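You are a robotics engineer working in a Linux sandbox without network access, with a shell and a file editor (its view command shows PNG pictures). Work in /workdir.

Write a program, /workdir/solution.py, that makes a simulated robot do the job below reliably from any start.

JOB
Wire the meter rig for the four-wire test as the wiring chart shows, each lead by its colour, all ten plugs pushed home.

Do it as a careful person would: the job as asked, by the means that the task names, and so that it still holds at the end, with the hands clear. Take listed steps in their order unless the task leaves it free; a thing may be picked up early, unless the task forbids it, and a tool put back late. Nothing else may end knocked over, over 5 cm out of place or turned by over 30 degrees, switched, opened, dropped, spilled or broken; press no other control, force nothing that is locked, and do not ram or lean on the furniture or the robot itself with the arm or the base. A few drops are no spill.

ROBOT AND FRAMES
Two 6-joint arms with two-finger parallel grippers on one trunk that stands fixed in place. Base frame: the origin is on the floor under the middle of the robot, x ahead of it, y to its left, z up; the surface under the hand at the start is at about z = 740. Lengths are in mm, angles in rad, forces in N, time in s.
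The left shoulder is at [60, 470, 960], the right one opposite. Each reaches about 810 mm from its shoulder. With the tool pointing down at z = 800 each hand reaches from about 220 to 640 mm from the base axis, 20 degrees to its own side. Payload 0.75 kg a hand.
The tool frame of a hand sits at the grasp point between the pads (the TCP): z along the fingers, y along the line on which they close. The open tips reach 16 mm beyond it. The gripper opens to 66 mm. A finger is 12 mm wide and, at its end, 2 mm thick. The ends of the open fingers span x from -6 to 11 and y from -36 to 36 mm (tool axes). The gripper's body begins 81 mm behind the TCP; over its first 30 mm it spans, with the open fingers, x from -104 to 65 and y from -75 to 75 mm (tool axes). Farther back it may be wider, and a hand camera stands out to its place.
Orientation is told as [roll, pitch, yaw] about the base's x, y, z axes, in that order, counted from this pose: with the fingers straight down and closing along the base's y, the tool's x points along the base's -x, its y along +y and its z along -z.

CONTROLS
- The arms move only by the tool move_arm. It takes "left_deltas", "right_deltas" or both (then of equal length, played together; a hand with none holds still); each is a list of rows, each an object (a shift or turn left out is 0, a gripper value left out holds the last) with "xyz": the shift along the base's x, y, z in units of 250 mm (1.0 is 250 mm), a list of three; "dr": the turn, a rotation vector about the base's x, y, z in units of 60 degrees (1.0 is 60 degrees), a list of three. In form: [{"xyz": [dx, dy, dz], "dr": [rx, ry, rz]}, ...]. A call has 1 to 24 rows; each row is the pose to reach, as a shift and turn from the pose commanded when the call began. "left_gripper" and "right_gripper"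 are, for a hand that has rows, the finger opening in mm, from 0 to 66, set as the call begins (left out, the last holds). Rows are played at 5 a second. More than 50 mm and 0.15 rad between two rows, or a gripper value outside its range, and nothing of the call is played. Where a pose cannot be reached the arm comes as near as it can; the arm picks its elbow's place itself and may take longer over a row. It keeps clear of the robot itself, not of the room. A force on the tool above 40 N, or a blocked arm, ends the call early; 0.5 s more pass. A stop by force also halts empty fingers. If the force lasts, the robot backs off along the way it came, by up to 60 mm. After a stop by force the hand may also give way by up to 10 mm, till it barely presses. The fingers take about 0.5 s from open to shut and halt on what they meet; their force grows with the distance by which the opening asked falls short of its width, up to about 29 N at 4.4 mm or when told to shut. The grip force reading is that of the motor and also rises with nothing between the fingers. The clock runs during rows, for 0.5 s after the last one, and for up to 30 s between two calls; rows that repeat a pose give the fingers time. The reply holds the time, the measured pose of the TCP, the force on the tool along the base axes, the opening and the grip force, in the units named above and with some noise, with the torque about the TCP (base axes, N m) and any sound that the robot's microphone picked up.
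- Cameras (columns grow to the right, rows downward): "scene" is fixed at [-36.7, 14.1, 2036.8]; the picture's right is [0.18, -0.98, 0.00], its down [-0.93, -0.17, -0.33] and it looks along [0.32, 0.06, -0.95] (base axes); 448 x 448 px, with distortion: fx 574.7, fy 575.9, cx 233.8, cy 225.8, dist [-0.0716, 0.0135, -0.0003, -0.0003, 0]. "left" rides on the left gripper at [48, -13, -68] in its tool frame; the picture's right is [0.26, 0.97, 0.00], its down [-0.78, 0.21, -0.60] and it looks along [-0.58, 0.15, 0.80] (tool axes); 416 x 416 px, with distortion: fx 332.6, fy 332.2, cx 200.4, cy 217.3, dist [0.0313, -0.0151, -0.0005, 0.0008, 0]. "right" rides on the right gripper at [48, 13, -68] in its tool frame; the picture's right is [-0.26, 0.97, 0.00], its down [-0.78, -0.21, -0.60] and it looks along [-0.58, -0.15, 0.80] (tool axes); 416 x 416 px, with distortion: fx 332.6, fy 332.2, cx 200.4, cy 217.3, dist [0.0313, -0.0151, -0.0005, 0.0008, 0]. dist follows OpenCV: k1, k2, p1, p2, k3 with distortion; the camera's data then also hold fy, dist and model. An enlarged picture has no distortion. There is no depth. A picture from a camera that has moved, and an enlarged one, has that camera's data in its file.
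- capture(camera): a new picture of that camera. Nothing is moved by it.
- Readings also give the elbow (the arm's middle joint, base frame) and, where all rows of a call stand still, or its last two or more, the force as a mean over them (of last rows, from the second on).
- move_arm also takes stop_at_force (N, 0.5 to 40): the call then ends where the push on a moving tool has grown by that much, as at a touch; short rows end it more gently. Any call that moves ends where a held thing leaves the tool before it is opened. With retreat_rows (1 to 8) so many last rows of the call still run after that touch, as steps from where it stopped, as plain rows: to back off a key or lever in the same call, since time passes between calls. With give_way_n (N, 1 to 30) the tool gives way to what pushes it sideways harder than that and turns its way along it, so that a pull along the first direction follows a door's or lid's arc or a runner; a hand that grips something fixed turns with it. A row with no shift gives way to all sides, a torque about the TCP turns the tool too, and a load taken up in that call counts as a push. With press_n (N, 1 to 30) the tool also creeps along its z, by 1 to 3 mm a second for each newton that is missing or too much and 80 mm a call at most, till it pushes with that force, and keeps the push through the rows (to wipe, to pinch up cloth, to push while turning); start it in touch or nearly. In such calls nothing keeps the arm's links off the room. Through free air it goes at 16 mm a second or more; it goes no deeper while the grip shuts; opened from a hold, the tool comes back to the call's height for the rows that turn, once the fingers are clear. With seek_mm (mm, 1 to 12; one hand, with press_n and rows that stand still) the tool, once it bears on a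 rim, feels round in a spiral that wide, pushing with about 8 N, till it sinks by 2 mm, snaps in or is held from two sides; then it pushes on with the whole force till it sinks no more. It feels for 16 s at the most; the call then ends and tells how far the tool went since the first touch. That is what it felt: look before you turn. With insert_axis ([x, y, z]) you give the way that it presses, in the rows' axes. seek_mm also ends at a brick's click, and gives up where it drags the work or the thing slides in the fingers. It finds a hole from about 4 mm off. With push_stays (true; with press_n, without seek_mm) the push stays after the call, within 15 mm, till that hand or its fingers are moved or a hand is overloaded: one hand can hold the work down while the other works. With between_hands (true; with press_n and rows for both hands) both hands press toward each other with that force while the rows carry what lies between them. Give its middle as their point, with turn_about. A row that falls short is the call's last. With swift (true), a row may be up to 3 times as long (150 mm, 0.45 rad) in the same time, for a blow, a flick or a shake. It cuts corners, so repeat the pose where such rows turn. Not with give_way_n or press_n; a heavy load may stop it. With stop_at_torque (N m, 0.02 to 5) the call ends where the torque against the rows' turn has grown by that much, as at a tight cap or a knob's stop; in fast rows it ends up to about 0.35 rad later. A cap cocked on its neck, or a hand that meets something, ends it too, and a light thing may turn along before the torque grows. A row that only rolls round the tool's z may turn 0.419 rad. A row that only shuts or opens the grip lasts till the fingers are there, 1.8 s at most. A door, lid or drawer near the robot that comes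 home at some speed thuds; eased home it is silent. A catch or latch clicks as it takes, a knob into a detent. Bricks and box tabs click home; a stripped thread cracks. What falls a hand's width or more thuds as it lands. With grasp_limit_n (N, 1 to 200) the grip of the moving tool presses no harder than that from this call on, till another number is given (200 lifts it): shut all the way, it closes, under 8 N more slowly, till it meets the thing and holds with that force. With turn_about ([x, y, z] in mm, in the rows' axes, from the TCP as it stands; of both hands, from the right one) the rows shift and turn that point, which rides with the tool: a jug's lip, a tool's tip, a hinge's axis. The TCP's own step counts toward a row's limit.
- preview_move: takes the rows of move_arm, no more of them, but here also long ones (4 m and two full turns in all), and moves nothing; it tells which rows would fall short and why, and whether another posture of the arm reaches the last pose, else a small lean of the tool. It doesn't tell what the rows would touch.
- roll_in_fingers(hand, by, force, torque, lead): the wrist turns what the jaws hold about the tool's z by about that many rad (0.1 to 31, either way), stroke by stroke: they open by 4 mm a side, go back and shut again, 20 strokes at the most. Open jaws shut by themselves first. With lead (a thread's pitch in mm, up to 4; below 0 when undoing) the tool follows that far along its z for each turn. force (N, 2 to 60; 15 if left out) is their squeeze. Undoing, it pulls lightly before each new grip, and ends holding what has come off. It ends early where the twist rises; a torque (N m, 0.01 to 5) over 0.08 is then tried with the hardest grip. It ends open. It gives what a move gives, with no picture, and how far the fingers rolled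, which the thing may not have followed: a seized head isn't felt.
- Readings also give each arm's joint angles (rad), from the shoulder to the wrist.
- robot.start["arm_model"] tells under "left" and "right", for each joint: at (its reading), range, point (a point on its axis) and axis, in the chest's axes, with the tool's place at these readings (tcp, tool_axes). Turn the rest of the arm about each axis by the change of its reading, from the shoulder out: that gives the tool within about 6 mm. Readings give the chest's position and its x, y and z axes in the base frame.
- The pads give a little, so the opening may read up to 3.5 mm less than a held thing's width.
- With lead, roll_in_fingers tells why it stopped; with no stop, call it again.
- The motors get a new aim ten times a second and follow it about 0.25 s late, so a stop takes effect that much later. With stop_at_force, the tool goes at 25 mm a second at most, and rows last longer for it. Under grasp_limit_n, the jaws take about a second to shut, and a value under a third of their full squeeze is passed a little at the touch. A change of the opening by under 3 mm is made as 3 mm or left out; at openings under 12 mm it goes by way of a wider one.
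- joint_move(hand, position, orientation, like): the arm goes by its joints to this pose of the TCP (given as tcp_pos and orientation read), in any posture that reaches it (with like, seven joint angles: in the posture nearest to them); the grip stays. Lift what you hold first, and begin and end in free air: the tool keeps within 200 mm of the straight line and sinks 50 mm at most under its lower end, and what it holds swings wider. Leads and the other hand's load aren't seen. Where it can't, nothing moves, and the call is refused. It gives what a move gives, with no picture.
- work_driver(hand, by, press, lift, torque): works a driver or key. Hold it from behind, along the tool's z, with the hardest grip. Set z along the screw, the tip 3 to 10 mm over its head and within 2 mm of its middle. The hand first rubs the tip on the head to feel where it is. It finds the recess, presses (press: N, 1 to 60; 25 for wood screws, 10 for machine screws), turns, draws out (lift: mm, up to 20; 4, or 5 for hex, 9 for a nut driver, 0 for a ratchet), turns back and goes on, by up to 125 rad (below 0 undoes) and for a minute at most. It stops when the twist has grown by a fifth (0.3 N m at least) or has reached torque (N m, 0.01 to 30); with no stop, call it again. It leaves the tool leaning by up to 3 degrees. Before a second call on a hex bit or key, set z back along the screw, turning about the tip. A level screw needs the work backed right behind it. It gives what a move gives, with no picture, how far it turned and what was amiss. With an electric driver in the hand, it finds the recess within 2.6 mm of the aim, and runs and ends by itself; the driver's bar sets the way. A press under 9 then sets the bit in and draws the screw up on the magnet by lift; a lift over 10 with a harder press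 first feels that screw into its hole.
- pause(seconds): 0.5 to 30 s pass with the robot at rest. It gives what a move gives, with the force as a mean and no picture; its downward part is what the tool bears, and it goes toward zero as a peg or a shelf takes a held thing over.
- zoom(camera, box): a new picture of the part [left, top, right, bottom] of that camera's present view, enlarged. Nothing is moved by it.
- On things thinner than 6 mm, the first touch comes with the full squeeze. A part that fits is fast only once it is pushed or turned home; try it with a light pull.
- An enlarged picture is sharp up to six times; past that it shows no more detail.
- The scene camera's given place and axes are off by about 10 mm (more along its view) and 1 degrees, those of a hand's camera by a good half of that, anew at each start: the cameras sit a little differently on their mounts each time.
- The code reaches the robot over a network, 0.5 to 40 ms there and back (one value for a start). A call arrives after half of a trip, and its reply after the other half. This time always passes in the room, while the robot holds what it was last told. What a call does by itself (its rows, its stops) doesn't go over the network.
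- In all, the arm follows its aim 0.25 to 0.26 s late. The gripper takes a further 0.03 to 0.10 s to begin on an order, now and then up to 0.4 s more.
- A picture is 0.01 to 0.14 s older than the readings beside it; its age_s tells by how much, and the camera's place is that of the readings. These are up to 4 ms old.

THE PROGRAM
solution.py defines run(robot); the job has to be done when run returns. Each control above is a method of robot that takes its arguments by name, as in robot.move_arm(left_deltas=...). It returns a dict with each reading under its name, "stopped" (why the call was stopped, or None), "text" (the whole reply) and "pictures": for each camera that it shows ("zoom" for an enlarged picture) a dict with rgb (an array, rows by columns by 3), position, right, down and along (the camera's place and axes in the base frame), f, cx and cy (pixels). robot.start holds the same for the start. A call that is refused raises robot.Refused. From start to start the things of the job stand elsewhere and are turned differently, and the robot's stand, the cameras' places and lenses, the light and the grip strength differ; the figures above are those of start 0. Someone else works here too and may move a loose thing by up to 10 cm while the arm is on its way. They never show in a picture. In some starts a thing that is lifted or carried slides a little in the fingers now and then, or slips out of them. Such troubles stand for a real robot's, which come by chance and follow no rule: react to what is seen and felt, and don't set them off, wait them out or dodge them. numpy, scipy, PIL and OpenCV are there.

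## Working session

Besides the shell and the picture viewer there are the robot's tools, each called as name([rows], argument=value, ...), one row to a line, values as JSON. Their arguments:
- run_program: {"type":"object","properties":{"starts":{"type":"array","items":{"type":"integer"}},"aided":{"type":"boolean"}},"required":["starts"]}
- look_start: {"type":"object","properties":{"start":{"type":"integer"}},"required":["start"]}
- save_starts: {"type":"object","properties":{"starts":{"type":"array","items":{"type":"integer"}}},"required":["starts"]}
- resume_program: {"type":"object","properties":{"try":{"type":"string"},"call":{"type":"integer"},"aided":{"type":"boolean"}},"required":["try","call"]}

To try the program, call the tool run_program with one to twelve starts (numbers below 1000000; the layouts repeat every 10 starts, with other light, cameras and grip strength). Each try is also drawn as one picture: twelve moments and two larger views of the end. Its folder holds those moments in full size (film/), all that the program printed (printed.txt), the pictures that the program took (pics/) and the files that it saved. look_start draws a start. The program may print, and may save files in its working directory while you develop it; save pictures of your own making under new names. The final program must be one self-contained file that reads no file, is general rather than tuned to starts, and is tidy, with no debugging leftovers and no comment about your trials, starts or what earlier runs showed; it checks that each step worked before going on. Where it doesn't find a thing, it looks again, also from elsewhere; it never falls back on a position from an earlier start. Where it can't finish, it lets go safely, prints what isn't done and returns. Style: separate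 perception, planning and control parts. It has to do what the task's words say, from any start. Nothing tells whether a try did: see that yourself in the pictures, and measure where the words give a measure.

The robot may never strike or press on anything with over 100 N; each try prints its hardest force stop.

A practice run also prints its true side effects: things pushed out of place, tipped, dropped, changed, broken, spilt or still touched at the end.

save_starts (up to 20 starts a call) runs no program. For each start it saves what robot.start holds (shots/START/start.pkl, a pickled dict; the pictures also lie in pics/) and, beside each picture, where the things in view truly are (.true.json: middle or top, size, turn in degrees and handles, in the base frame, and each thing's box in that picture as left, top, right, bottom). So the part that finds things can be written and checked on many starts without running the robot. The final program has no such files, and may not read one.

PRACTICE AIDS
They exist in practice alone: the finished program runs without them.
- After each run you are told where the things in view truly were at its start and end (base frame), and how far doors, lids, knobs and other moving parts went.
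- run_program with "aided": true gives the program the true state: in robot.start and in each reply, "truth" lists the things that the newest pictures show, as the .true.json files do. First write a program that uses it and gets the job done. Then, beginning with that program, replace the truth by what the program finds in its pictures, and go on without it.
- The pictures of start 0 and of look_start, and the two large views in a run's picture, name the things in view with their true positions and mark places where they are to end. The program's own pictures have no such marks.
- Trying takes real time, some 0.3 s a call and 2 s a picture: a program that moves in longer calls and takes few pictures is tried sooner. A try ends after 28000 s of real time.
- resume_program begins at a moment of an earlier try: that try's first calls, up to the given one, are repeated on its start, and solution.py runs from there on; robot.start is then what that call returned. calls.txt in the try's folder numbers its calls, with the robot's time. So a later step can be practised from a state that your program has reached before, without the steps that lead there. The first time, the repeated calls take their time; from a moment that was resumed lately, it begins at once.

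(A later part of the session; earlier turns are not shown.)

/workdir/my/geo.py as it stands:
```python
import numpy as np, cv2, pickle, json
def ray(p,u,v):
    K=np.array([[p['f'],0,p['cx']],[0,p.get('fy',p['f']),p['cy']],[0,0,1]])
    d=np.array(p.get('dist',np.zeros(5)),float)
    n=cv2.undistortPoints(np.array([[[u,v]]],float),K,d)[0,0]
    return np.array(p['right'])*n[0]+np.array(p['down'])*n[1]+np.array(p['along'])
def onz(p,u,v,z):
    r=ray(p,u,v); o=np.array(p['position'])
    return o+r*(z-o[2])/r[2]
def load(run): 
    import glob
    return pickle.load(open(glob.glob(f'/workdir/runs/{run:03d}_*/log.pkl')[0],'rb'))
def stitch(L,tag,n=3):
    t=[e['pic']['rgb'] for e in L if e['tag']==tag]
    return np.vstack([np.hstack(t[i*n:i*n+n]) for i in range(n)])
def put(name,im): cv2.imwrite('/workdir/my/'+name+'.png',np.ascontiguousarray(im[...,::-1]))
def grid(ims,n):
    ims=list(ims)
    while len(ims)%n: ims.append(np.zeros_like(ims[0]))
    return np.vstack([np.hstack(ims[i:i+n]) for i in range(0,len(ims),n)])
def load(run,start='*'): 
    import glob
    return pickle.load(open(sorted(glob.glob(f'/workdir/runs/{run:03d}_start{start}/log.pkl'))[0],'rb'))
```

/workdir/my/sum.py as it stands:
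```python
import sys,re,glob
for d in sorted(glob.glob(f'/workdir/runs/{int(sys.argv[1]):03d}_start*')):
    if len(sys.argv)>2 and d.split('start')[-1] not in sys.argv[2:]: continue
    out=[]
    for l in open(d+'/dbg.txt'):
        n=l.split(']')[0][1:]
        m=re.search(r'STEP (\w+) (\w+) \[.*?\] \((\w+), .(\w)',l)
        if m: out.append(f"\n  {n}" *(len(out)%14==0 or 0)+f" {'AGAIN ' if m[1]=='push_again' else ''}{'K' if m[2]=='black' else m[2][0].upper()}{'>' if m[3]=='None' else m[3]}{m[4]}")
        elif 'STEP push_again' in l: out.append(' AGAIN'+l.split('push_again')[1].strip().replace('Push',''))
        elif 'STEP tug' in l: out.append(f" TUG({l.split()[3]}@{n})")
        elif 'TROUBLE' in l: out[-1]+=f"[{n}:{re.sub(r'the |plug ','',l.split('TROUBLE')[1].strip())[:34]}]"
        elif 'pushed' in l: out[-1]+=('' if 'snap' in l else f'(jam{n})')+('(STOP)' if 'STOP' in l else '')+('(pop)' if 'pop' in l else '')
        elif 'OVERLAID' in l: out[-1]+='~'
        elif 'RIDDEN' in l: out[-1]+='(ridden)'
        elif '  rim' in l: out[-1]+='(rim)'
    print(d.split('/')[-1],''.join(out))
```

```bash
cd /workdir && cat src/40_mat.py src/42_cords.py src/22_models.py
```

```text
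# ======================================================================
# Perception: the plugs and cords on the mat
# ======================================================================

Plug = namedtuple("Plug", "colour pose score")
Cover = namedtuple("Cover", "front rear")
SURE_SCORE = 0.7
LEAD_HUE = {"red": 35.0, "yellow": 83.0, "green": 166.0, "blue": 248.0}
PLUG_MIDDLE = np.array([-BODY_LENGTH / 2, 0.0, 0.0])
WORK_LOW, WORK_HIGH = (205.0, -420.0), (680.0, 560.0)
PLUG_TIP = np.array([PIN_LENGTH, 0.0, 0.0])


def box_corners(low, high):
    return np.stack(np.meshgrid(*zip(low, high)), axis=-1).reshape(-1, 3).astype(float)


PLUG_BOX = box_corners((-PLUG_LENGTH - 8.0, -11.0, -8.0), (PIN_LENGTH + 6.0, 11.0, 8.0))
RIG_BOX = box_corners((0.0, -RIG_HALF, RIG_FOOT), (RIG_DEPTH, RIG_HALF, RIG_TOP))


def ramp(values, low, high):
    return np.clip((values - low) / (high - low), 0.0, 1.0)


def lead_shares(colours, ground):
    """How far each pixel has the colour of each lead, judged against a neutral ground."""
    red, green, blue = np.moveaxis(np.log((colours + 5.0) / (ground + 5.0)), -1, 0)
    tint = (red - green) / np.sqrt(2.0) + 1j * (red + green - 2.0 * blue) / np.sqrt(6.0)
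    shares = {colour: ramp(np.abs(tint), 0.1, 0.4) * ramp(np.abs(np.angle(tint / np.exp(1j * np.radians(hue)))), 0.5, 0.3)
              for colour, hue in LEAD_HUE.items()}
    shares["black"] = ramp(np.abs(tint), 0.25, 0.12) * ramp((red + green + blue) / 3.0, -0.2, -0.5)
    return shares


def plug_template(heading, cell):
    """Weights about a plug's middle: for its colour on body, relief and cord, against it round them."""
    x, y = np.mgrid[-30:31, -30:31] * cell
    ahead = x * np.cos(heading) + y * np.sin(heading) + PLUG_MIDDLE[0]
    aside = np.abs(y * np.cos(heading) - x * np.sin(heading))
    zones = ((-31, -1, 0, 5, 1.0), (-42, -33, 0, 3, 0.3), (-56, -44, 0, 2, 0.15),
             (-40, 0, 10, 15, -0.9), (-52, -40, 7, 12, -0.2), (5, 16, 0, 7, -0.45))
    template = np.zeros(x.shape, np.float32)
    for back, front, inner, outer, weight in zones:
        zone = (ahead >= back) & (ahead <= front) & (aside >= inner) & (aside <= outer)
        template += zone * weight / zone.sum()
    return template


class MatView:
    """A picture laid flat at the height of a lying plug's axis."""

    CELL = 1.5
    HEADINGS = np.radians(np.arange(-180.0, 180.0, 10.0))

    def __init__(self, picture, calibration, solids, low=WORK_LOW, high=WORK_HIGH):
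        corners = picture.on_level(box_corners((0, 0, 0), (PICTURE_SIZE, PICTURE_SIZE, 0))[:, :2], TABLE_Z)
        low = np.maximum(low, corners.min(0)[:2])
        high = np.maximum(np.minimum(high, corners.max(0)[:2]), low + 10.0)
        x, y = np.mgrid[low[0]:high[0]:self.CELL, low[1]:high[1]:self.CELL]
        self.picture = picture
        self.points = np.stack([x, y, calibration.mat_z(x, y) + BODY_HALF], axis=-1)
        self.shown = picture.shows(self.points, 1.5)
        for solid in solids:
            self.shown[self.shown] = ~solid.crossed(picture.pose[:3, 3], self.points[self.shown], 2.5)
        scale = picture.f / (picture.pose[2, 3] - self.points[0, 0, 2])
        colours = picture.sample(picture.project(self.points), max(0.6, 0.4 * scale))
        if self.shown.any():
            colours[~self.shown] = np.median(colours[self.shown], axis=0)
        ground = cv2.medianBlur(colours.astype(np.uint8), 35).astype(np.float32)
        self.shares = {colour: (share * self.shown).astype(np.float32)
                       for colour, share in lead_shares(colours, ground).items()}

    def candidates(self, colour, least=0.6):
        """Poses at which a plug of that colour seems to lie, the likeliest first."""
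        share = self.shares[colour]
        if colour == "black":  # its top may shine as bright as the mat
            share = cv2.morphologyEx(share, cv2.MORPH_CLOSE, cv2.getStructuringElement(cv2.MORPH_ELLIPSE, (7, 7)))
        cores = cv2.blur(share, (7, 7)) > 0.5
        if not cores.any():
            return []
        window = tuple(slice(max(0, index.min() - 35), index.max() + 36) for index in np.nonzero(cores))
        scores = np.array([cv2.filter2D(share[window], -1, plug_template(heading, self.CELL),
                                        borderType=cv2.BORDER_CONSTANT) for heading in self.HEADINGS])
        best, points, poses = scores.max(0), self.points[window], []
        while best.max() > least and len(poses) < 4:
            cell = np.unravel_index(np.argmax(best), best.shape)
            pose = along(flat_pose(*points[cell], self.HEADINGS[np.argmax(scores[:, cell[0], cell[1]])]), -PLUG_MIDDLE[0])
            poses.append(pose)
            best[np.all(np.abs(apply(inverse(pose), points) - PLUG_MIDDLE) < (26.0, 9.0, 9.0), axis=-1)] = 0.0
        return poses

    def plugs(self, colours, least=0.6):
        """The plugs of those colours whose outline bears the candidate out."""
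        plugs = [match_outline(self.picture, colour, pose) for colour in colours for pose in self.candidates(colour)]
        return distinct([plug for plug in plugs if plug.score >= least])

    def clutter(self, points, colours=tuple(LEAD_CONTRAST)):
        """How far a lead of these colours lies in the line of sight to each point, from 0 to 1."""
        first = self.points[0, 0]
        cells = (self.picture.on_level(self.picture.project(points), first[2]) - first) / self.CELL
        covered = np.max([self.shares[colour] for colour in colours], axis=0)
        return cv2.remap(covered, cells[..., 1::-1].astype(np.float32), None, cv2.INTER_LINEAR)

    def crossings(self):
        """For each two colours, at how many cells the first lead is seen to lie across the second."""
        rays = np.arange(4.0, 9.0)[:, None, None] * np.c_[np.cos(self.HEADINGS), np.sin(self.HEADINGS)]
        counts = Counter()
        for upper, lower in permutations(self.shares, 2):
            cells = np.argwhere(self.shares[upper] > 0.8)
            round_about = map_coordinates(self.shares[lower], np.moveaxis(cells[:, None, None] + rays, -1, 0), order=1)
            counts[upper, lower] = np.sum(np.minimum(*np.split(round_about.mean(1), 2, axis=1)).max(1) > 0.7)
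        return counts

    def cover(self, plug):
        """The colours of the leads that lie across a plug's front, and across its rear."""
        def leads(first, last, aside, up):
            points = apply(plug.pose, np.outer(np.arange(first, last), X)[None] + (0.0, aside, up))
            return {colour for colour in self.shares if self.clutter(points, [colour]).max() > 0.8}

        on_pin = leads(5.0, 26.0, 4.0, 2.0) & leads(5.0, 26.0, -4.0, 2.0)
        return Cover((leads(-18.0, 0.0, 0.0, BODY_HALF) - {plug.colour}) | on_pin, leads(-52.0, -18.0, 0.0, 3.0) - {plug.colour})


def turned_round(pose):
    """A plug's pose with its two ends changed over."""
    return along(pose, -BODY_LENGTH) @ flat_pose(0.0, 0.0, 0.0, np.pi)


def middle_of(plug):
    return apply(plug.pose, PLUG_MIDDLE)


def distinct(plugs):
    """The plugs, best first, without those that lie where a better one does."""
    kept = []
    for plug in sorted(plugs, key=lambda plug: -plug.score):
        if not any(np.all(np.abs(apply(inverse(other.pose), middle_of(plug)) - PLUG_MIDDLE) < (30.0, 10.0, 20.0))
                   for other in kept):
            kept.append(plug)
    return kept


OUTLINE_STEPS = np.array([flat_pose(x, y, 0.0, heading) @ pose_of(position=-PLUG_MIDDLE)
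                          for x in np.arange(-13.5, 14.0, 1.5) for y in np.arange(-4.2, 4.3, 1.2)
                          for heading in np.radians(np.arange(-12.0, 13.0, 4.0))])


def outline_scores(picture, colour, poses, up_to=np.inf):
    """How well the picture shows a plug's outline at each of some nearly equal poses, up to 1."""
    eye = apply(inverse(poses[len(poses) // 2]), picture.pose[:3, 3])
    edges = pick_edges(plug_edges(colour, up_to)(eye), slice(None, None, 3))
    blur = max(0.6, 0.4 * picture.f / np.linalg.norm(eye))
    inside, rim, outside = (picture.sample(picture.project((edges.points + depth * edges.outward)
                                                           @ poses[:, :3, :3].transpose(0, 2, 1) + poses[:, None, :3, 3]), blur)
                            for depth in (-1.2, -0.4, 1.2))
    steps = np.maximum((inside - outside) @ LEAD_CONTRAST[colour], (rim - outside) @ LEAD_CONTRAST[colour])
    on_pin = edges.points[:, 0] > 0.1
    steps = np.where(on_pin, ((inside - outside) @ PIN_CONTRAST - np.maximum(steps, 0.0) - 10.0 * (colour == "black")) / 20.0,
                     steps / max(10.0, 0.35 * np.percentile(steps, 90)))
    shown = picture.shows(apply(poses[len(poses) // 2], edges.points), 3.0)
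    return np.average(np.where(shown, np.tanh(steps), 0.2), axis=1, weights=1.0 + on_pin * (colour == "black"))


def match_outline(picture, colour, guess):
    """The plug near the guess, either way round, whose outline the picture shows best."""
    plugs = []
    for pose in (guess, turned_round(guess)):
        poses = pose @ pose_of(position=PLUG_MIDDLE) @ OUTLINE_STEPS
        scores = outline_scores(picture, colour, poses)
        plugs.append(Plug(colour, poses[np.argmax(scores)], scores.max()))
    return max(plugs, key=lambda plug: plug.score)


def about_middle(rotvec, shift=(0.0, 0.0, 0.0)):
    """A turn about a plug's middle and a shift, in its own frame."""
    return pose_of(turn(rotvec), PLUG_MIDDLE + shift) @ pose_of(position=-PLUG_MIDDLE)


def unrolled(pose):
    return pose_of(turn(heading_of(pose) * Z) @ turn(-np.arcsin(pose[2, 0]) * Y), pose[:3, 3])


def fit_lying_plug(pictures, plug):
    """A plug's exact pose from two pictures, also where cords prop it up; None if they do not agree.

    The plug is given as the last picture shows it if it lies flat.
    """
    sight = pictures[-1].pose[:3, 3] - middle_of(plug)
    guesses = np.array([shifted(plug.pose @ about_middle(pitch * Y, slip * X), up * sight / sight[2])
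                        for up in np.arange(0.0, 34.0, 2.0) for pitch in (-0.4, -0.2, 0.0, 0.2, 0.4) for slip in (-3, 0, 3)])
    scores = sum(outline_scores(picture, plug.colour, guesses) for picture in pictures)
    views, best = [(picture, plug_edges(plug.colour)) for picture in pictures], None
    for guess in (plug.pose, *guesses[np.argsort(-scores)[:4]]):
        fit = fit_edges(views, guess, (3.0, 3.0, 2.0, 0.2, 0.1, 0.1), (4.0, 2.5, 1.5, 1.0, 0.6, 0.4))
        if best is None or fit.found > best.found:
            best = fit
        if best.share >= 0.85:
            break
    debug('  lying', best.found, round(best.share, 2), round(plug.score, 2), pose_step(inverse(plug.pose) @ best.pose) * DEG)
    if best.found < 160 or best.share < 0.5:
        return None
    sunk = max(0.0, middle_of(plug)[2] - apply(best.pose, PLUG_MIDDLE)[2])
    return plug._replace(pose=shifted(unrolled(best.pose), sunk * sight / sight[2]))


def unrolled_in_hand(held):
    """A plug's pose in the tool frame, turned about its axis till its sides face the fingers."""
    axis = held[:3, 0]
    across = unit(Y - axis[1] * axis) * -np.sign(axis[0])
    return pose_of(np.transpose([axis, across, np.cross(axis, across)]), held[:3, 3])


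def squared(held):
    """A plug's pose in the tool frame once the fingers have centred it."""
    centred = held * np.array([[1.0], [0.0], [1.0], [1.0]])
    centred[:3, 0] = unit(centred[:3, 0])
    return unrolled_in_hand(centred)


def fit_body_first(picture, colour, guess, spread):
    """Fit of a plug that takes in its pin last, for that shows light or dark with what is behind it."""
    body = fit_edges([(picture, plug_edges(colour, up_to=0.1))], guess, spread, (4.0, 2.0, 1.0, 0.6), margin=0.8)
    return max((fit_edges([(picture, plug_edges(colour, pin_tone=tone))], body.pose, spread, (0.6, 0.4), guess, margin=0.8)
                for tone in (1.0, -1.0)), key=lambda fit: fit.found)


def fit_held_plug(picture, colour, held, gap):
    """A held plug's pose in the tool frame, allowing for a slip; None if it is not seen there."""
    held, best = squared(held), None
    rolls, roll_spread = ((0.0,), 0.08) if gap < 11.5 else ((np.pi / 4, 0.35, -0.35, 0.0), 0.25)
    slips = product((0, -5, 5, -10, 10), (0.0, -0.12, 0.12, -0.3, 0.3))
    for (slip, tilt), roll in product(sorted(slips, key=lambda slip: abs(slip[0]) + 24 * abs(slip[1])), rolls):
        guess = picture.tool @ held @ about_middle(tilt * Y, slip * X) @ pose_of(turn(roll * X))
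        fit = fit_body_first(picture, colour, guess, (3.0, 0.6 if roll else 0.4, 3.0, roll_spread, 0.15, 0.03))
        moved = np.linalg.norm(apply(fit.pose, PLUG_TIP) - apply(picture.tool @ held, PLUG_TIP))
        if fit.found >= 40 and fit.share >= 0.5 + 0.02 * min(moved, 15.0):
            best = fit if best is None or fit.found * fit.share > best.found * best.share else best
        if best and best.share >= 0.85 and best.found >= 100 and roll == rolls[-1]:
            break
    debug('  held', best and (best.found, round(best.share, 2), pose_step(inverse(picture.tool @ held) @ best.pose) * DEG), gap)
    return unrolled_in_hand(inverse(picture.tool) @ best.pose) if best else None


def cord_on_pin(picture, colour, held):
    """Whether the cord of another lead rides on the pin of a held plug."""
    points = apply(picture.tool @ held, np.outer(np.arange(3.0, 13.0), X)[None] + 2.0 * Z)
    shares = lead_shares(picture.sample(picture.project(points), 2.0), np.zeros(3))
    return any(np.sum((shares[other] > 0.99) & picture.shows(points, 1.0)) >= 2 for other in LEAD_HUE if other != colour)


CLEAR_OF_SOCKET = -9.0
SEATED_STEPS = np.array([along(pose_of(turn((0.0, sag, swing)), (0.0, aside, -0.4)), -out) @ pose_of(turn(roll * X))
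                         for out in np.arange(-1.0, 13.0) for aside in (-0.7, 0.0, 0.7) for roll in (-0.5, 0.0, 0.5)
                         for sag in (-0.04, 0.0, 0.04) for swing in (-0.08, -0.04, -0.02, 0.0, 0.02, 0.04, 0.08)])


def fit_seated_plug(picture, colour, seat):
    """The plug that sticks in a socket, given its pose when home; None if there is none."""
    poses = seat @ SEATED_STEPS
    scores = outline_scores(picture, colour, poses, CLEAR_OF_SOCKET)
    likeliest = poses[np.argmax(scores)]
    fit = fit_edges([(picture, plug_edges(colour, CLEAR_OF_SOCKET))], likeliest, (3.0, 0.7, 0.4, 0.2, 0.02, 0.02),
                    (3.0, 2.0, 1.2, 0.7, 0.5))
    pose = fit.pose if fit.share >= 0.6 else likeliest
    debug('  seated', colour, round(scores.max(), 2), pose_step(inverse(seat) @ pose) * DEG, round(fit.share, 2))
    return Plug(colour, pose, scores.max()) if scores.max() >= 0.52 else None
def trace_cords(pictures, calibration):
    """For each colour, the points on the mat over which the pictures agree that its lead runs."""
    x, y, up = np.mgrid[WORK_LOW[0]:WORK_HIGH[0] - 80.0:2.0, WORK_LOW[1]:WORK_HIGH[1]:2.0, CORD_RADIUS:40.0:3.0]
    points = np.stack([x, y, calibration.mat_z(x, y) + up], axis=-1)
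    votes, counts = {colour: 0.0 for colour in LEAD_CONTRAST}, 0.0
    for picture in pictures:
        pixels, clear = picture.project(points).astype(np.float32).reshape(len(x), -1, 2), picture.clear_map()
        colours = cv2.GaussianBlur(picture.rgb, (0, 0), 0.8)
        ground = cv2.medianBlur(colours.astype(np.uint8), 31).astype(np.float32)
        counts += cv2.remap(clear, pixels, None, cv2.INTER_NEAREST)
        for colour, share in lead_shares(colours, ground).items():
            widened = cv2.dilate((share * clear).astype(np.float32), np.ones((3, 3)))
            votes[colour] += cv2.remap(widened, pixels, None, cv2.INTER_LINEAR)
    lowest = points[:, :, 0]
    free = box_distance(apply(inverse(calibration.rig), lowest), RIG_BOX.min(0), RIG_BOX.max(0)) > 8.0
    return {colour: lowest[free & (vote > 0.55 * counts + 0.9).reshape(x.shape).any(-1)] for colour, vote in votes.items()}


def cord_stretches(points):
    """Short and straight stretches of a traced cord, as poses with x along it."""
    stretches = []
    for centre in points[np.unique(np.floor(points[:, :2] / 7.0), axis=0, return_index=True)[1]]:
        near = points[np.linalg.norm(points - centre, axis=1) < 14.0]
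        if len(near) >= 12:
            spreads, axes = np.linalg.eigh(np.cov(near[:, :2].T))
            if spreads[0] < 3.0 ** 2 and spreads[1] > 6.0 ** 2:
                stretches.append(flat_pose(*near.mean(0), np.arctan(axes[1, 1] / (axes[0, 1] + 1e-9))))
    return stretches
# ======================================================================
# Perception: what the fingers, the plugs and the rig look like
# ======================================================================

DARK, BLUE, WHITE, GREY = (38, 38, 38), (55, 90, 145), (205, 202, 192), (140, 143, 150)
RED, ORANGE, BRIGHT, MAT = (165, 40, 38), (245, 185, 95), (240, 238, 232), (100, 104, 112)
RIG_BOXES = ((193.0, 96.0, BLUE), (91.0, 96.0, WHITE), (-51.0, 176.0, GREY), (-193.0, 96.0, WHITE))

# What sets a lead's colour off from its surroundings, as weights on red, green and blue.
LEAD_CONTRAST = {
    "black": (-0.1, -0.3, -0.6),
    "red": (1.0, -0.5, -0.5),
    "yellow": (0.5, 0.5, -1.0),
    "green": (-0.6, 1.0, -0.4),
    "blue": (-0.6, -0.4, 1.0),
}
PIN_CONTRAST, FINGER_CONTRAST = (0.33, 0.33, 0.33), (-0.33, -0.33, -0.33)


def finger_corners(gap, sign, height):
    """Corners, in the tool frame, of the last stretch of one finger."""
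    corners = []
    for up in (0.0, height):
        for x in (TIP_FRONT - 0.36 * up, TIP_REAR + 0.194 * up):
            for y in (0.099 * up, TIP_THICKNESS + 0.449 * up):
                corners.append((x, sign * (gap / 2 - 0.06 + y), TIP_Z - up))
    return np.array(corners)


def finger_solids(tool, gap):
    return [Solid(apply(tool, finger_corners(gap, sign, 85.0))) for sign in (1, -1)]


def finger_edges(gap):
    """The fingers' silhouette near their ends."""
    solids = [Solid(finger_corners(gap, sign, 40.0)) for sign in (1, -1)]

    def edges_from(eye):
        parts = []
        for solid in solids:
            points, outward, tangents = solid.outline(eye, 0.5)
            edges = Edges(points, outward, tangents, np.tile(FINGER_CONTRAST, (len(points), 1)))
            parts.append(pick_edges(edges, points[:, 2] > TIP_Z - 33.0))
        return join_edges(parts)
    return edges_from


def lathe(profile, square=0.0):
    """A solid about the x axis from (x, radius) pairs; square pushes its four quarters apart."""
    angles = np.radians(np.add.outer(np.arange(0, 360, 90), [1.0, 30.0, 60.0, 89.0])).ravel()
    ring = np.c_[np.cos(angles), np.sin(angles)]
    return Solid([(x, *point) for x, radius in profile for point in ring * radius + np.sign(ring) * square])


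PLUG_BODY = lathe([(-BODY_LENGTH, 2.3), (0.6 - BODY_LENGTH, 2.9), (-0.6, 2.9), (0.0, 2.3)], BODY_HALF - 2.9)
PLUG_RELIEF = lathe([(-PLUG_LENGTH, 3.0), (-BODY_LENGTH, 4.47)])
PLUG_PIN = lathe([(0.0, 1.8), (8.0, 2.14), (PIN_LENGTH - 2.5, 2.05), (PIN_LENGTH, 1.1)])
CORD_STUB = lathe([(-PLUG_LENGTH - 15.0, 2.0), (-PLUG_LENGTH, 1.6)])


def plug_edges(colour, up_to=np.inf, pin_tone=1.0):
    """A plug's silhouette up to a place along its x, with a pin that shows light (tone 1) or dark (-1)."""
    solids = [PLUG_BODY, PLUG_RELIEF, PLUG_PIN]

    def edges_from(eye):
        parts = []
        for solid in solids:
            points, outward, tangents = solid.outline(eye, 0.5)
            keep = (points[:, 0] < up_to) & (np.hypot(points[:, 1], points[:, 2]) > (0.0 if solid is PLUG_PIN else 2.0))
            for other in solids:
                if other is not solid:
                    keep &= ~other.crossed(eye, points, 0.3, beyond=True)
            if solid is PLUG_RELIEF:
                keep &= ~CORD_STUB.crossed(eye, points, 0.3, beyond=True)
            contrast = np.multiply(pin_tone, PIN_CONTRAST) if solid is PLUG_PIN else LEAD_CONTRAST[colour]
            parts.append(pick_edges(Edges(points, outward, tangents, np.tile(contrast, (len(points), 1))), keep))
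        return join_edges(parts)
    return edges_from


def bar(y, v, width, height):
    return np.array([(-1, -1), (1, -1), (1, 1), (-1, 1)]) * (width / 2, height / 2) + (y, v)


def cross(y, v, size, stroke):
    long, short = size / 2, stroke / 2
    quarter = np.array([(long, -short), (long, short), (short, short)])
    return np.vstack([quarter @ np.linalg.matrix_power([[0, 1], [-1, 0]], k) for k in range(4)]) + (y, v)


def disc(y, v, radius):
    angles = np.linspace(0, 2 * np.pi, 60, endpoint=False)
    return np.c_[np.cos(angles), np.sin(angles)] * radius + (y, v)


def rig_prints():
    """The shapes printed on the rig: (on its top?, polygon in y and x or z, colour, ground)."""
    prints = [(True, bar(193.0, 73.0, 60.0, 20.0), DARK, BLUE),
              (True, bar(-51.0, 65.0, 54.3, 14.4), ORANGE, DARK),
              (True, bar(-51.0, 65.0, 56.0, 16.1), DARK, GREY)]
    for y in (9.0, -111.0):
        prints.append((True, bar(y, 47.0, 1.2, 35.0), DARK, GREY))
    for y in (91.0, -193.0):
        prints.append((True, bar(y, 61.1, 74.4, 50.4), BRIGHT, DARK))
        prints.append((True, bar(y, 61.1, 76.0, 52.0), DARK, WHITE))
    for socket, y in enumerate(SOCKET_Y):
        ground = BLUE if socket < 2 else GREY if 4 <= socket < 8 else WHITE
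        ink = BRIGHT if socket < 2 else DARK
        prints.append((False, disc(y, 0.0, 9.0), RED if socket in RED_SOCKETS else DARK, ground))
        if ground is GREY:
            continue
        if socket in RED_SOCKETS:
            prints += [(True, cross(y + 0.15, 17.1, 10.8, 2.2), ink, ground),
                       (False, cross(y + 0.15, -18.3, 8.2, 1.7), ink, ground)]
        else:
            prints += [(True, bar(y + 0.15, 20.8, 16.2, 3.4), ink, ground),
                       (False, bar(y + 0.15, -15.4, 12.3, 2.5), ink, ground)]
    return prints


def print_edges(on_top, polygon, colour, ground):
    sides = np.roll(polygon, -1, axis=0) - polygon
    lengths = np.linalg.norm(sides, axis=1)
    places, runs = [], []
    for start, side, length in zip(polygon, sides, lengths):
        count = max(1, int((length - 1.0) / 1.2))
        steps = length / 2 + (np.arange(count) - (count - 1) / 2) * 1.2
        places.append(start + np.outer(steps, side / length))
        runs.append(np.tile(side / length, (count, 1)))
    places, runs = np.vstack(places), np.vstack(runs)
    plane = np.array([Y, X if on_top else Z])
    contrast = unit(np.subtract(colour, ground)) / np.sqrt(3.0)
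    return Edges(places @ plane + on_top * RIG_TOP * Z, np.c_[runs[:, 1], -runs[:, 0]] @ plane, runs @ plane,
                 np.tile(contrast, (len(places), 1)))


RIG_EDGES = join_edges([print_edges(*shape) for shape in rig_prints()])


def rig_edges(eye):
    """The printed edges on those faces of the rig that are seen steeply enough."""
    sight = unit(eye - RIG_EDGES.points)
    steep = np.where(RIG_EDGES.points[:, 0] > 0, sight[:, 2], -sight[:, 0])
    return pick_edges(RIG_EDGES, steep > 0.2)
```

```bash
cd /workdir && python3 my/sum.py 031 | cut -c1-900; ls runs | tail -8; cat my/seg.sh; cat exp/spy.py exp/e12.py
```

```text
031_start21 
  130 K>l K>l R1l R2l B>l B9r B6l~ G>l K>l~[528:black lies under a lead that is pl] G>l G8r G5l Y>r Y3l~
  835 Y>r Y4l TUG(black@966) K>l K7r[1079:black did not go into its socket][1083:2 right arm was stopped: stopped i] K0l[1153:black did not go into its socket] K>l~ B6l B9r[1298:blue did not go into its socket] B9r K>l K7r K0l
031_start22 
  130 K>l B>l Y>r~ Y3l Y>r Y4l K>l K>l R1l R2l G>l B>l K>l G>l
  746 K>l B6r B9r[873:blue did not go into its socket] B9r K7r[975:right hand cannot take black plug] K7r[993:right hand cannot take black plug] K>l K7r K0l G>l G8r[1256:green did not go into its socket] G8r[1299:green did not go into its socket] G8r(jam1372)(STOP)(jam1403)(jam1436) AGAINgreen 8 right(jam1498)(jam1524)(STOP) AGAINgreen 8 right G5l~[1607:green did not go into its socket] G5l~
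031_start28 
  134 K>l K>l~ R1l R2l B9r B6l G>l G>l G8r G5l[618:fingers do not get down to green p] G5l[645:fingers do not get down to green p] G5l[672:fingers do not get down to green p] G5l[701:fingers do not get down to green p] TUG(green@772)[790:something holds left hand back]
  805 G5l K>l~[896:something holds left hand back][903:2 left arm was stopped: stopped in] K7r[938:black is not in fingers] Y>r Y3l Y>r Y4l~ K7r[1166:pictures do not agree on how black] K7r[1192:pictures do not agree on how black] TUG(black@1242) K7r[1298:pictures do not agree on how black] K7r[1323:pictures do not agree on how black] K7r[1346:pictures do not agree on how black] K>l[1370:pictures do not agree on how black] TUG(black@1420) K7r[1475:pictures do not agree on how black] K7r[1501:fingers shut to 13.4 mm instead of] K7r[1547:black did not go into its socket] K7r K0l AGAINred 2 left(jam1746)
031_start29 
  130 G>l~ K>l K>l R1l~ R2l~ Y>r B9r B6l K0l(rim) K7r G>l G8r G5l~(ridden)[842:green did not go into its socket] G5l~
  927 Y>r Y3l Y4l
030_start12
030_start13
030_start18
030_start9
031_start21
031_start22
031_start28
031_start29
awk -v a=$2 -v b=$3 '{n=substr($1,2)+0} n>=a && n<=b' /workdir/runs/$1/dbg.txt | sed 's/  */ /g; s/\[ /[/g; s/ \]/]/g' | cut -c1-${4:-130}
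import pickle, time
np.set_printoptions(precision=2, suppress=True, linewidth=200)
DEG = np.array([1, 1, 1, 57.3, 57.3, 57.3])
SPY = []
class Spy:
    """records every call (dev only)"""
    def __init__(s, robot):
        s.r = robot; s.start = robot.start; s.Refused = robot.Refused; s.log = []; s.tag = ''; SPY.append(s); s.out = open('dbg.txt', 'w')
    def __getattr__(s, name):
        def call(**kw):
            out = getattr(s.r, name)(**kw)
            keep = {k: v for k, v in out.items() if k != 'text'}
            if 'pictures' in keep and keep['pictures']:
                keep['pictures'] = {c: dict(p, rgb=cv2.imencode('.jpg', p['rgb'], [cv2.IMWRITE_JPEG_QUALITY, 97, cv2.IMWRITE_JPEG_SAMPLING_FACTOR, cv2.IMWRITE_JPEG_SAMPLING_FACTOR_444])[1]) for c, p in keep['pictures'].items()}
            s.log.append((name, kw, keep, s.tag))
            return out
        return call
    def save(s, **extra):
        pickle.dump(dict(start=s.start, log=s.log, **extra), open('log.pkl', 'wb')); s.out.close()
def debug(*a):
    if SPY: print(f'[{len(SPY[0].log)}]', *a, file=SPY[0].out, flush=True)
def debug_tag(t):
    if SPY: SPY[0].tag = t
def debug_count(): return len(SPY[0].log)
def debug_set(hand, reply): hand.reply = reply
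def debug_truth(hand):
    T = [t for t in hand.reply.get('truth') or [] if t['name'].endswith('plug')]
    if not T: return ''
    t = min(T, key=lambda t: np.linalg.norm(t['centre'] - hand.pose[:3, 3]))
    return f"T{t['centre'][0]:.0f},{t['centre'][1]:.0f},{t['centre'][2]:.0f} p{90 - t['tilt']} w{t['yaw'] % 180 - 90:.0f}"
def debug_if(c, *a):
    if c: debug(*a)
KEPT = []
def debug_keep(b): KEPT.append(b)
real_run = run
def run(robot):
    robot = Spy(robot)
    try:
        real_run(robot); print('cpu', round(time.process_time()))
    finally:
        cal = KEPT[0].calibration
        robot.save(cal=(cal.rig, {s: (a.offsets, a.mount, a.told_mount) for s, a in cal.arms.items()}))
```

```bash
cd /workdir && sh my/seg.sh 031_start21 1030 1310 170 | grep -v -e '  push ' -e '  enter ' | head -90
```

```text
[1049] loose bla(253,76,106;0.90) bla(368,-56,-20;0.87)
[1049] cross {}
[1049] STEP take_step black [368. -56.] (7, 'right', 'right', ())
[1053] lying 235 0.5 0.61 [-0.39 0.64 14.08 -6.55 -20.21 2.41]
[1053] grasp [15. 0.] -19.0 True [350.69 -58.16 761.34 29.85 -2.16 169.24] Cover(front=set(), rear=set()) [0. 0. 0.]
[1058] down [0.81 0.33 0.71] [-10.1 -10.8 2.5]
[1059] gap 13.2
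[1061] held None 13.2
[1061] lay [337. -156. 747.15 0. 0. -70.01]
[1071] drag 14.0 [344. -140. 824.] [16.9 11.6 -7.6]
[1072] drag 17.0 [345. -145. 824.] [15. 7.9 -9.6]
[1073] drag 15.0 [341. -144. 796.] [8.1 2.2 2.9]
[1074] drag 14.0 [341. -144. 791.] [8.5 1.5 3.5]
[1079] TROUBLE the black plug did not go into its socket
[1083] TROUBLE2 the right arm was stopped: stopped in row 3 (right hand): the force on the tool passed its limit at 40 N (the readings are from after the stop); the comma
[1090] seated red 0.98 [0.86 0.04 -0.45 -4.15 -2.08 0.7] 1.0
[1092] seated red 0.97 [0.96 -0.1 -0.69 -3.7 -1.16 -0.14] 1.0
[1094] seated yellow 0.98 [0.52 -0.03 -0.8 -1.66 0.72 -0.04] 1.0
[1096] seated yellow 0.99 [0.73 0.05 -0.37 -14.73 -1.45 -0.49] 1.0
[1098] seated green 0.99 [0.52 -0.39 -0.5 -29. -0.04 0.77] 1.0
[1100] seated blue 0.03 [-3. 0.76 -0.28 0. 2.29 -1.15] 0.0
[1102] seated blue 0.03 [0. 0. -0.4 28.63 -3.39 -3.92] 0.0
[1104] seated blue 0.02 [-9.96 0.8 -0. 0. 2.29 -4.58] 0.0
[1108] seated blue 0.09 [-0. 0.7 -0.4 -0. 2.29 1.15] 0.01
[1110] seated blue 0.07 [-10.96 -1.58 0.04 28.63 3.39 3.92] 0.0
[1112] seated blue 0.05 [1. 0.08 -0.44 -28.63 1.1 5.06] 0.01
[1114] seated green 0.99 [0.9 -0.2 -0.35 -18.95 -2.42 -0.53] 0.87
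[1124] loose blu(387,-193,16;0.98) blu(395,-52,36;0.94) bla(258,-38,164;0.85) bla(341,-80,132;0.72) bla(625,331,174;0.70)
[1124] cross {'blu>bla': 30}
[1124] STEP take_step black [258. -38.] (0, 'left', 'left', ())
[1128] lying 457 0.79 0.96 [1.16 0.15 3.09 7.69 -2. -1.15]
[1128] grasp [3. -24.] -22.0 True [241.81 -31.26 750.3 2.73 -0.41 162.7] Cover(front=set(), rear=set()) [0. 0. 0.]
[1133] down [0.31 0.12 -0.08] [1.4 -2.5 5.2]
[1134] gap 11.1
[1136] held (189, 0.88, array([-0.36, -0.39, -2.72, -11.54, 1.36, 0.3])) 11.1
[1136] lay [361. 276. 747.58 0. 0. 70.01]
[1153] TROUBLE the black plug did not go into its socket
[1167] loose blu(389,-183,-20;0.99) blu(408,20,-10;0.93) bla(355,260,80;0.88) bla(341,27,148;0.84) bla(623,332,178;0.65)
[1167] cross {'blu>bla': 22}
[1167] STEP take_step black [341. 27.] (None, 'left', 'left', {'blue'})
[1171] lying 497 0.9 0.87 [2.16 0.08 1.89 -17.46 2.53 2.86]
[1171] grasp [15. 0.] -25.0 True [326.16 37.59 749.21 -3.74 1.13 146.41] OVERLAID Cover(front=set(), rear={'blue'}) [-30. 19.9 -0.]
[1176] down [0.62 0.09 -0.43] [2. -2.9 4.5]
[1177] gap 12.7
[1181] held (181, 0.89, array([0.39, 0. , -1.12, -23.94, 0.47, 0.03])) 12.7
[1181] lay [433. 324. 747.67 0. 0. 70.01]
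[1185] drag 13.0 [373. 156. 827.] [9. -8.3 -7.1]
[1186] drag 14.0 [387. 188. 828.] [8.5 -5.3 -7.1]
[1187] drag 14.0 [402. 221. 827.] [-5.4 3.4 2.3]
[1188] drag 12.0 [415. 252. 825.] [-10.2 4. 1.5]
[1189] drag 13.0 [429. 283. 825.] [-10.6 2.9 1.]
[1190] drag 13.0 [436. 298. 825.] [-11. 3.1 0.9]
[1191] drag 14.0 [436. 298. 795.] [3.1 -1.5 4.4]
[1192] drag 13.0 [436. 298. 789.] [3.2 -1.1 5.4]
[1207] loose blu(399,-160,-110;0.99) bla(423,273,70;0.93) bla(362,297,116;0.92) blu(354,74,50;0.91)
[1207] cross {'red>bla': 20, 'gre>blu': 13}
[1207] STEP take_step blue [354. 74.] (6, 'left', 'left', ())
[1211] lying 452 0.83 0.93 [-0.34 -0.51 0.58 -13.07 0.71 -1.06]
[1211] grasp [15. 0.] -25.0 False [363.09 87.29 747.97 -0.25 0.55 48.87] Cover(front=set(), rear=set()) [0. 0. 0.]
[1217] down [-0.61 -0.84 0.45] [-5.6 12.5 1.7]
[1218] gap 10.8
[1220] held (129, 0.92, array([-0.3 , 0.37, 0.33, 2.2 , -1.07, 0.65])) 10.8
[1230] held (118, 0.84, array([0.05, 0.34, -0.09, 1.91, -0.14, 0.58])) 10.8
[1234] enter -18.6 N 0.0 [-0.97 -0.24] [-11.9 9.2 3.7] T483,29,773 p-2 w3
[1235] enter -17.0 N 0.1 [0.38 -0.05] [-11. 8.8 3.8] T485,30,773 p-2 w3
[1236] enter -15.9 N 0.4 [1.22 0.15] [-11.9 9.8 3.4] T486,31,773 p-2 w3
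[1237] enter -14.2 N 0.5 [1.03 -0.44] [-12.1 9. 3.7] T488,30,773 p-2 w3
[1238] enter -12.3 N 0.6 [-0.32 -0.02] [-12.2 11.1 4.1] T489,29,773 p-2 w3
[1239] enter -11.7 N 1.0 [-0.42 -0.07] [-14.5 12.1 5.1] T490,29,773 p-2 w3
[1240] enter -11.5 N 1.7 [-0.9 -0.78] [-15.5 12.5 5.2] T490,29,773 p-3 w3
[1241] enter -11.3 N 2.5 [-0.96 -0.75] [-14.3 11.9 3.7] T490,29,773 p-3 w3
[1242] enter -11.4 N 3.3 [-0.95 -0.81] [-14.1 9.9 3.] T490,29,773 p-3 w2
[1243] enter -11.1 N 4.0 [-1.25 -0.74] [-17. 10.8 4.] T491,29,773 p-3 w2
[1244] enter -10.9 N 4.7 [-1.36 -0.78] [-16.8 10.1 3.3] T491,29,773 p-3 w2
[1245] enter -10.3 N 5.3 [-1.25 -0.66] [-18.9 10.5 3.7] T491,29,773 p-2 w2
[1246] enter -10.1 N 6.1 [-1.39 -0.7] [-18.6 10.5 3.6] T491,30,773 p-2 w2
[1247] enter -9.6 N 6.7 [-1.16 -1.01] [-20.7 11.9 4.6] T492,30,773 p-2 w2
[1247] push -9.6 N 9.1 [-2.49 -0.97 -2. -1.88] [-20.7 11.9 4.6] 26 T492,30,773 p-2 w2
[1248] push -6.1 N 4.7 [2.54 2.13 -1.32 -1.19] [-16.3 6.8 1.5] 29 T496,30,773 p-2 w0
[1249] push -6.0 N 7.9 [-2.31 1.93 -1.04 -0.91] [-19.5 11.7 1.7] 24 T496,30,773 p-1 w1
[1250] push -6.0 N 8.9 [-0.99 2.63 -0.98 -0.86] [-20.5 10.4 1.] 30 T496,30,774 p-1 w1
[1251] push -5.4 N 10.3 [-2.77 3.03 -0.75 -0.62] [-21.9 12.2 0.6] 31 T496,30,774 p-1 w1
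[1252] push -5.1 N 10.8 [-1.26 2.83 -0.58 -0.46] [-22.4 10.7 0.8] 37 T496,30,774 p0 w1
[1253] push -4.4 N 14.6 [-5.1 1.93 -0.24 -0.12] [-26.1 14.6 1.7] 37 T497,30,774 p0 w1
[1254] push -4.1 N 15.9 [-4.18 1.33 -0.02 0.1] [-27.4 13.7 2.3] 46 T498,31,774 p0 w1
[1255] push -3.8 N 16.8 [-3.67 2.23 -0.27 -0.15] [-28.3 13.2 1.4] 52 T498,31,774 p0 w0
[1256] push -3.0 N 18.9 [-5.64 1.33 0.06 0.18] [-30.4 15.2 2.3] 56 T498,31,774 p1 w0
[1257] push 0.8 N 18.7 [-1.94 1.72 0.34 1.04] [-30.3 11.5 1.9] 67 snap T502,32,774 p1 w-1
[1257] pushed N 18.7 [-30.3 11.5 1.9] 32.5 snap bend 1.26 sways 1 None
[1271] loose blu(401,-165,-134;0.99) bla(362,298,116;0.91) bla(423,273,70;0.88)
```

```bash
cd /workdir && cat my/show.py my/top.py my/calls.py; cat my/lib.py
```

```text
# usage: show.py run start idx...   (indices of zoom calls, 0-based; a-b = all zooms in range)
exec(open('my/lib.py').read())
D=load(int(sys.argv[1]),int(sys.argv[2])); cal=restore(D); want=set()
for a in sys.argv[3:]:
    lo,_,hi=a.partition('-'); want|=set(range(int(lo),int(hi or lo)+1))
ims=[]
for i,tag,s,box,p,tr in pictures(D,cal):
    if i in want:
        im=np.ascontiguousarray(np.clip(255*(p.rgb/255.)**0.8,0,255).astype(np.uint8)[::-1,::-1]); im=cv2.resize(im,(312,312),interpolation=cv2.INTER_AREA)
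        cv2.putText(im,f'{i} {s[0]}',(4,14),0,0.5,(255,255,0),1); ims.append(im)
put('show',grid(ims[:15],min(5,len(ims))))
# usage: top.py run start [first last]  - top-down mosaic at each survey
exec(open('my/lib.py').read())
D=load(int(sys.argv[1]),int(sys.argv[2])); cal=restore(D); lo,hi=(int(sys.argv[3]),int(sys.argv[4])) if len(sys.argv)>3 else (0,9999)
groups=[]
for i,tag,s,box,p,tr in pictures(D,cal):
    if tag=='survey' and lo<=i<=hi:
        if groups and groups[-1][-1][0]==i-1: groups[-1].append((i,p))
        else: groups.append([(i,p)])
x,y=np.mgrid[580:200:-1.55,440:-330:-1.55]; pts=np.stack([x,y,cal.mat_z(x,y)+5],-1); ims=[]
for g in groups[:15]:
    out=np.zeros(x.shape+(3,),np.float32); best=np.full(x.shape,1e9)
    for i,p in g:
        ok=p.shows(pts,1.5); d=np.where(ok,np.abs(y-p.pose[1,3]),1e9); c=p.sample(p.project(pts),0.5)
        out[d<best]=c[d<best]; best=np.minimum(best,d)
    im=np.ascontiguousarray(np.clip(255*(out/255.)**0.8,0,255).astype(np.uint8)); cv2.putText(im,str(g[-1][0]+1),(4,240),0,0.5,(255,255,0),1); ims.append(im)
put('show',grid(ims,3))
import pickle,sys,glob,numpy as np
np.set_printoptions(precision=0,suppress=True)
D=pickle.load(open(f'runs/{int(sys.argv[1]):03d}_start{sys.argv[2]}/log.pkl','rb'))
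for i in range(int(sys.argv[3]),int(sys.argv[4])+1):
    name,kw,o,tag=D['log'][i-1]
    if name=='move_arm':
        s='left' if 'left_deltas' in kw else 'right'
        print(i,s[0],len(kw[s+'_deltas']),np.round(np.array(kw[s+'_deltas'][-1]['xyz'])*250),np.round(o[s+'_tcp_pos']),np.round(o[s+'_ft_force']),o[s+'_finger_gap'],o.get('heard') or '',(o['stopped'] or '')[:50])
import sys,glob,pickle,json,time; sys.path.insert(0,'/workdir/my')
from geo import load,put,grid
for f in sorted(glob.glob('/workdir/src/*.py')): exec(compile(open(f).read(),f,'exec'))
np.set_printoptions(precision=2,suppress=True,linewidth=200)
def start(i): return pickle.load(open(f'/workdir/shots/{i}/start.pkl','rb'))
MN={'left':pose_of(turn([-0.5443,-0.419,1.263]),[47.5,-12.45,-67.55]),'right':pose_of(turn([-0.448,-0.582,1.758]),[47.5,12.45,-67.55])}
def draw(pic,edges_from,pose,im=None,col=(255,0,255),margin=0.3,up=1):
    if im is None: im=cv2.resize(pic.rgb.astype(np.uint8),None,fx=up,fy=up,interpolation=cv2.INTER_CUBIC)
    e=edges_from(apply(inverse(pose),pic.pose[:3,3])); P=apply(pose,e.points); P=P[pic.shows(P,margin)]
    for u,v in np.round((pic.project(P)+0.5)*up-0.5).astype(int): im[v,u]=col
    return im
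def restore(D):
    cal=Calibration(D['start']); cal.rig=D['cal'][0]
    for s,(o,m,t) in D['cal'][1].items(): a=cal.arms[s]; a.offsets,a.mount,a.told_mount=o,m,t
    return cal
def pictures(D,cal=None):
    """yield (index, tag, side, box, HandPicture, truth) for each zoom"""
    cal=cal or restore(D); last={s:D['start'] for s in SIDES}
    for i,(name,kw,out,tag) in enumerate(D['log']):
        if name=='zoom' and kw['camera'] in SIDES:
            s=kw['camera']; r=last[s]; q=np.array(r[s+'_joint angles'])[Kinematics.MOVING]
            yield i,tag,s,kw['box'],HandPicture(out['pictures']['zoom'],cal.arms[s],q,r[s+'_finger_gap']),out.get('truth')
        elif 'left_tcp_pos' in out: last={s:out for s in SIDES}
DEG = np.array([1, 1, 1, 57.3, 57.3, 57.3])
VERBOSE=[False]
def debug(*a):
    if VERBOSE[0]: print(*a)
def debug_tag(t): pass
def debug_if(*a): pass
def debug_set(*a): pass
_load=load
def load(run,st='*'):
    D=_load(run,st)
    for l in D['log']:
        for p in (l[2].get('pictures') or {}).values():
            if p['rgb'].ndim<3: p['rgb']=cv2.imdecode(p['rgb'],1)
    return D
WIRING=['black', 'red', 'red', 'yellow', 'yellow', 'green', 'blue', 'black', 'green', 'blue']
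def debug_truth(*a): return ''
def debug_keep(*a): pass
```

```bash
cd /workdir && python3 my/top.py 031 21 && cp my/show.png my/a.png && python3 my/top.py 031 21 960 2000
```

```text
(no output)
```

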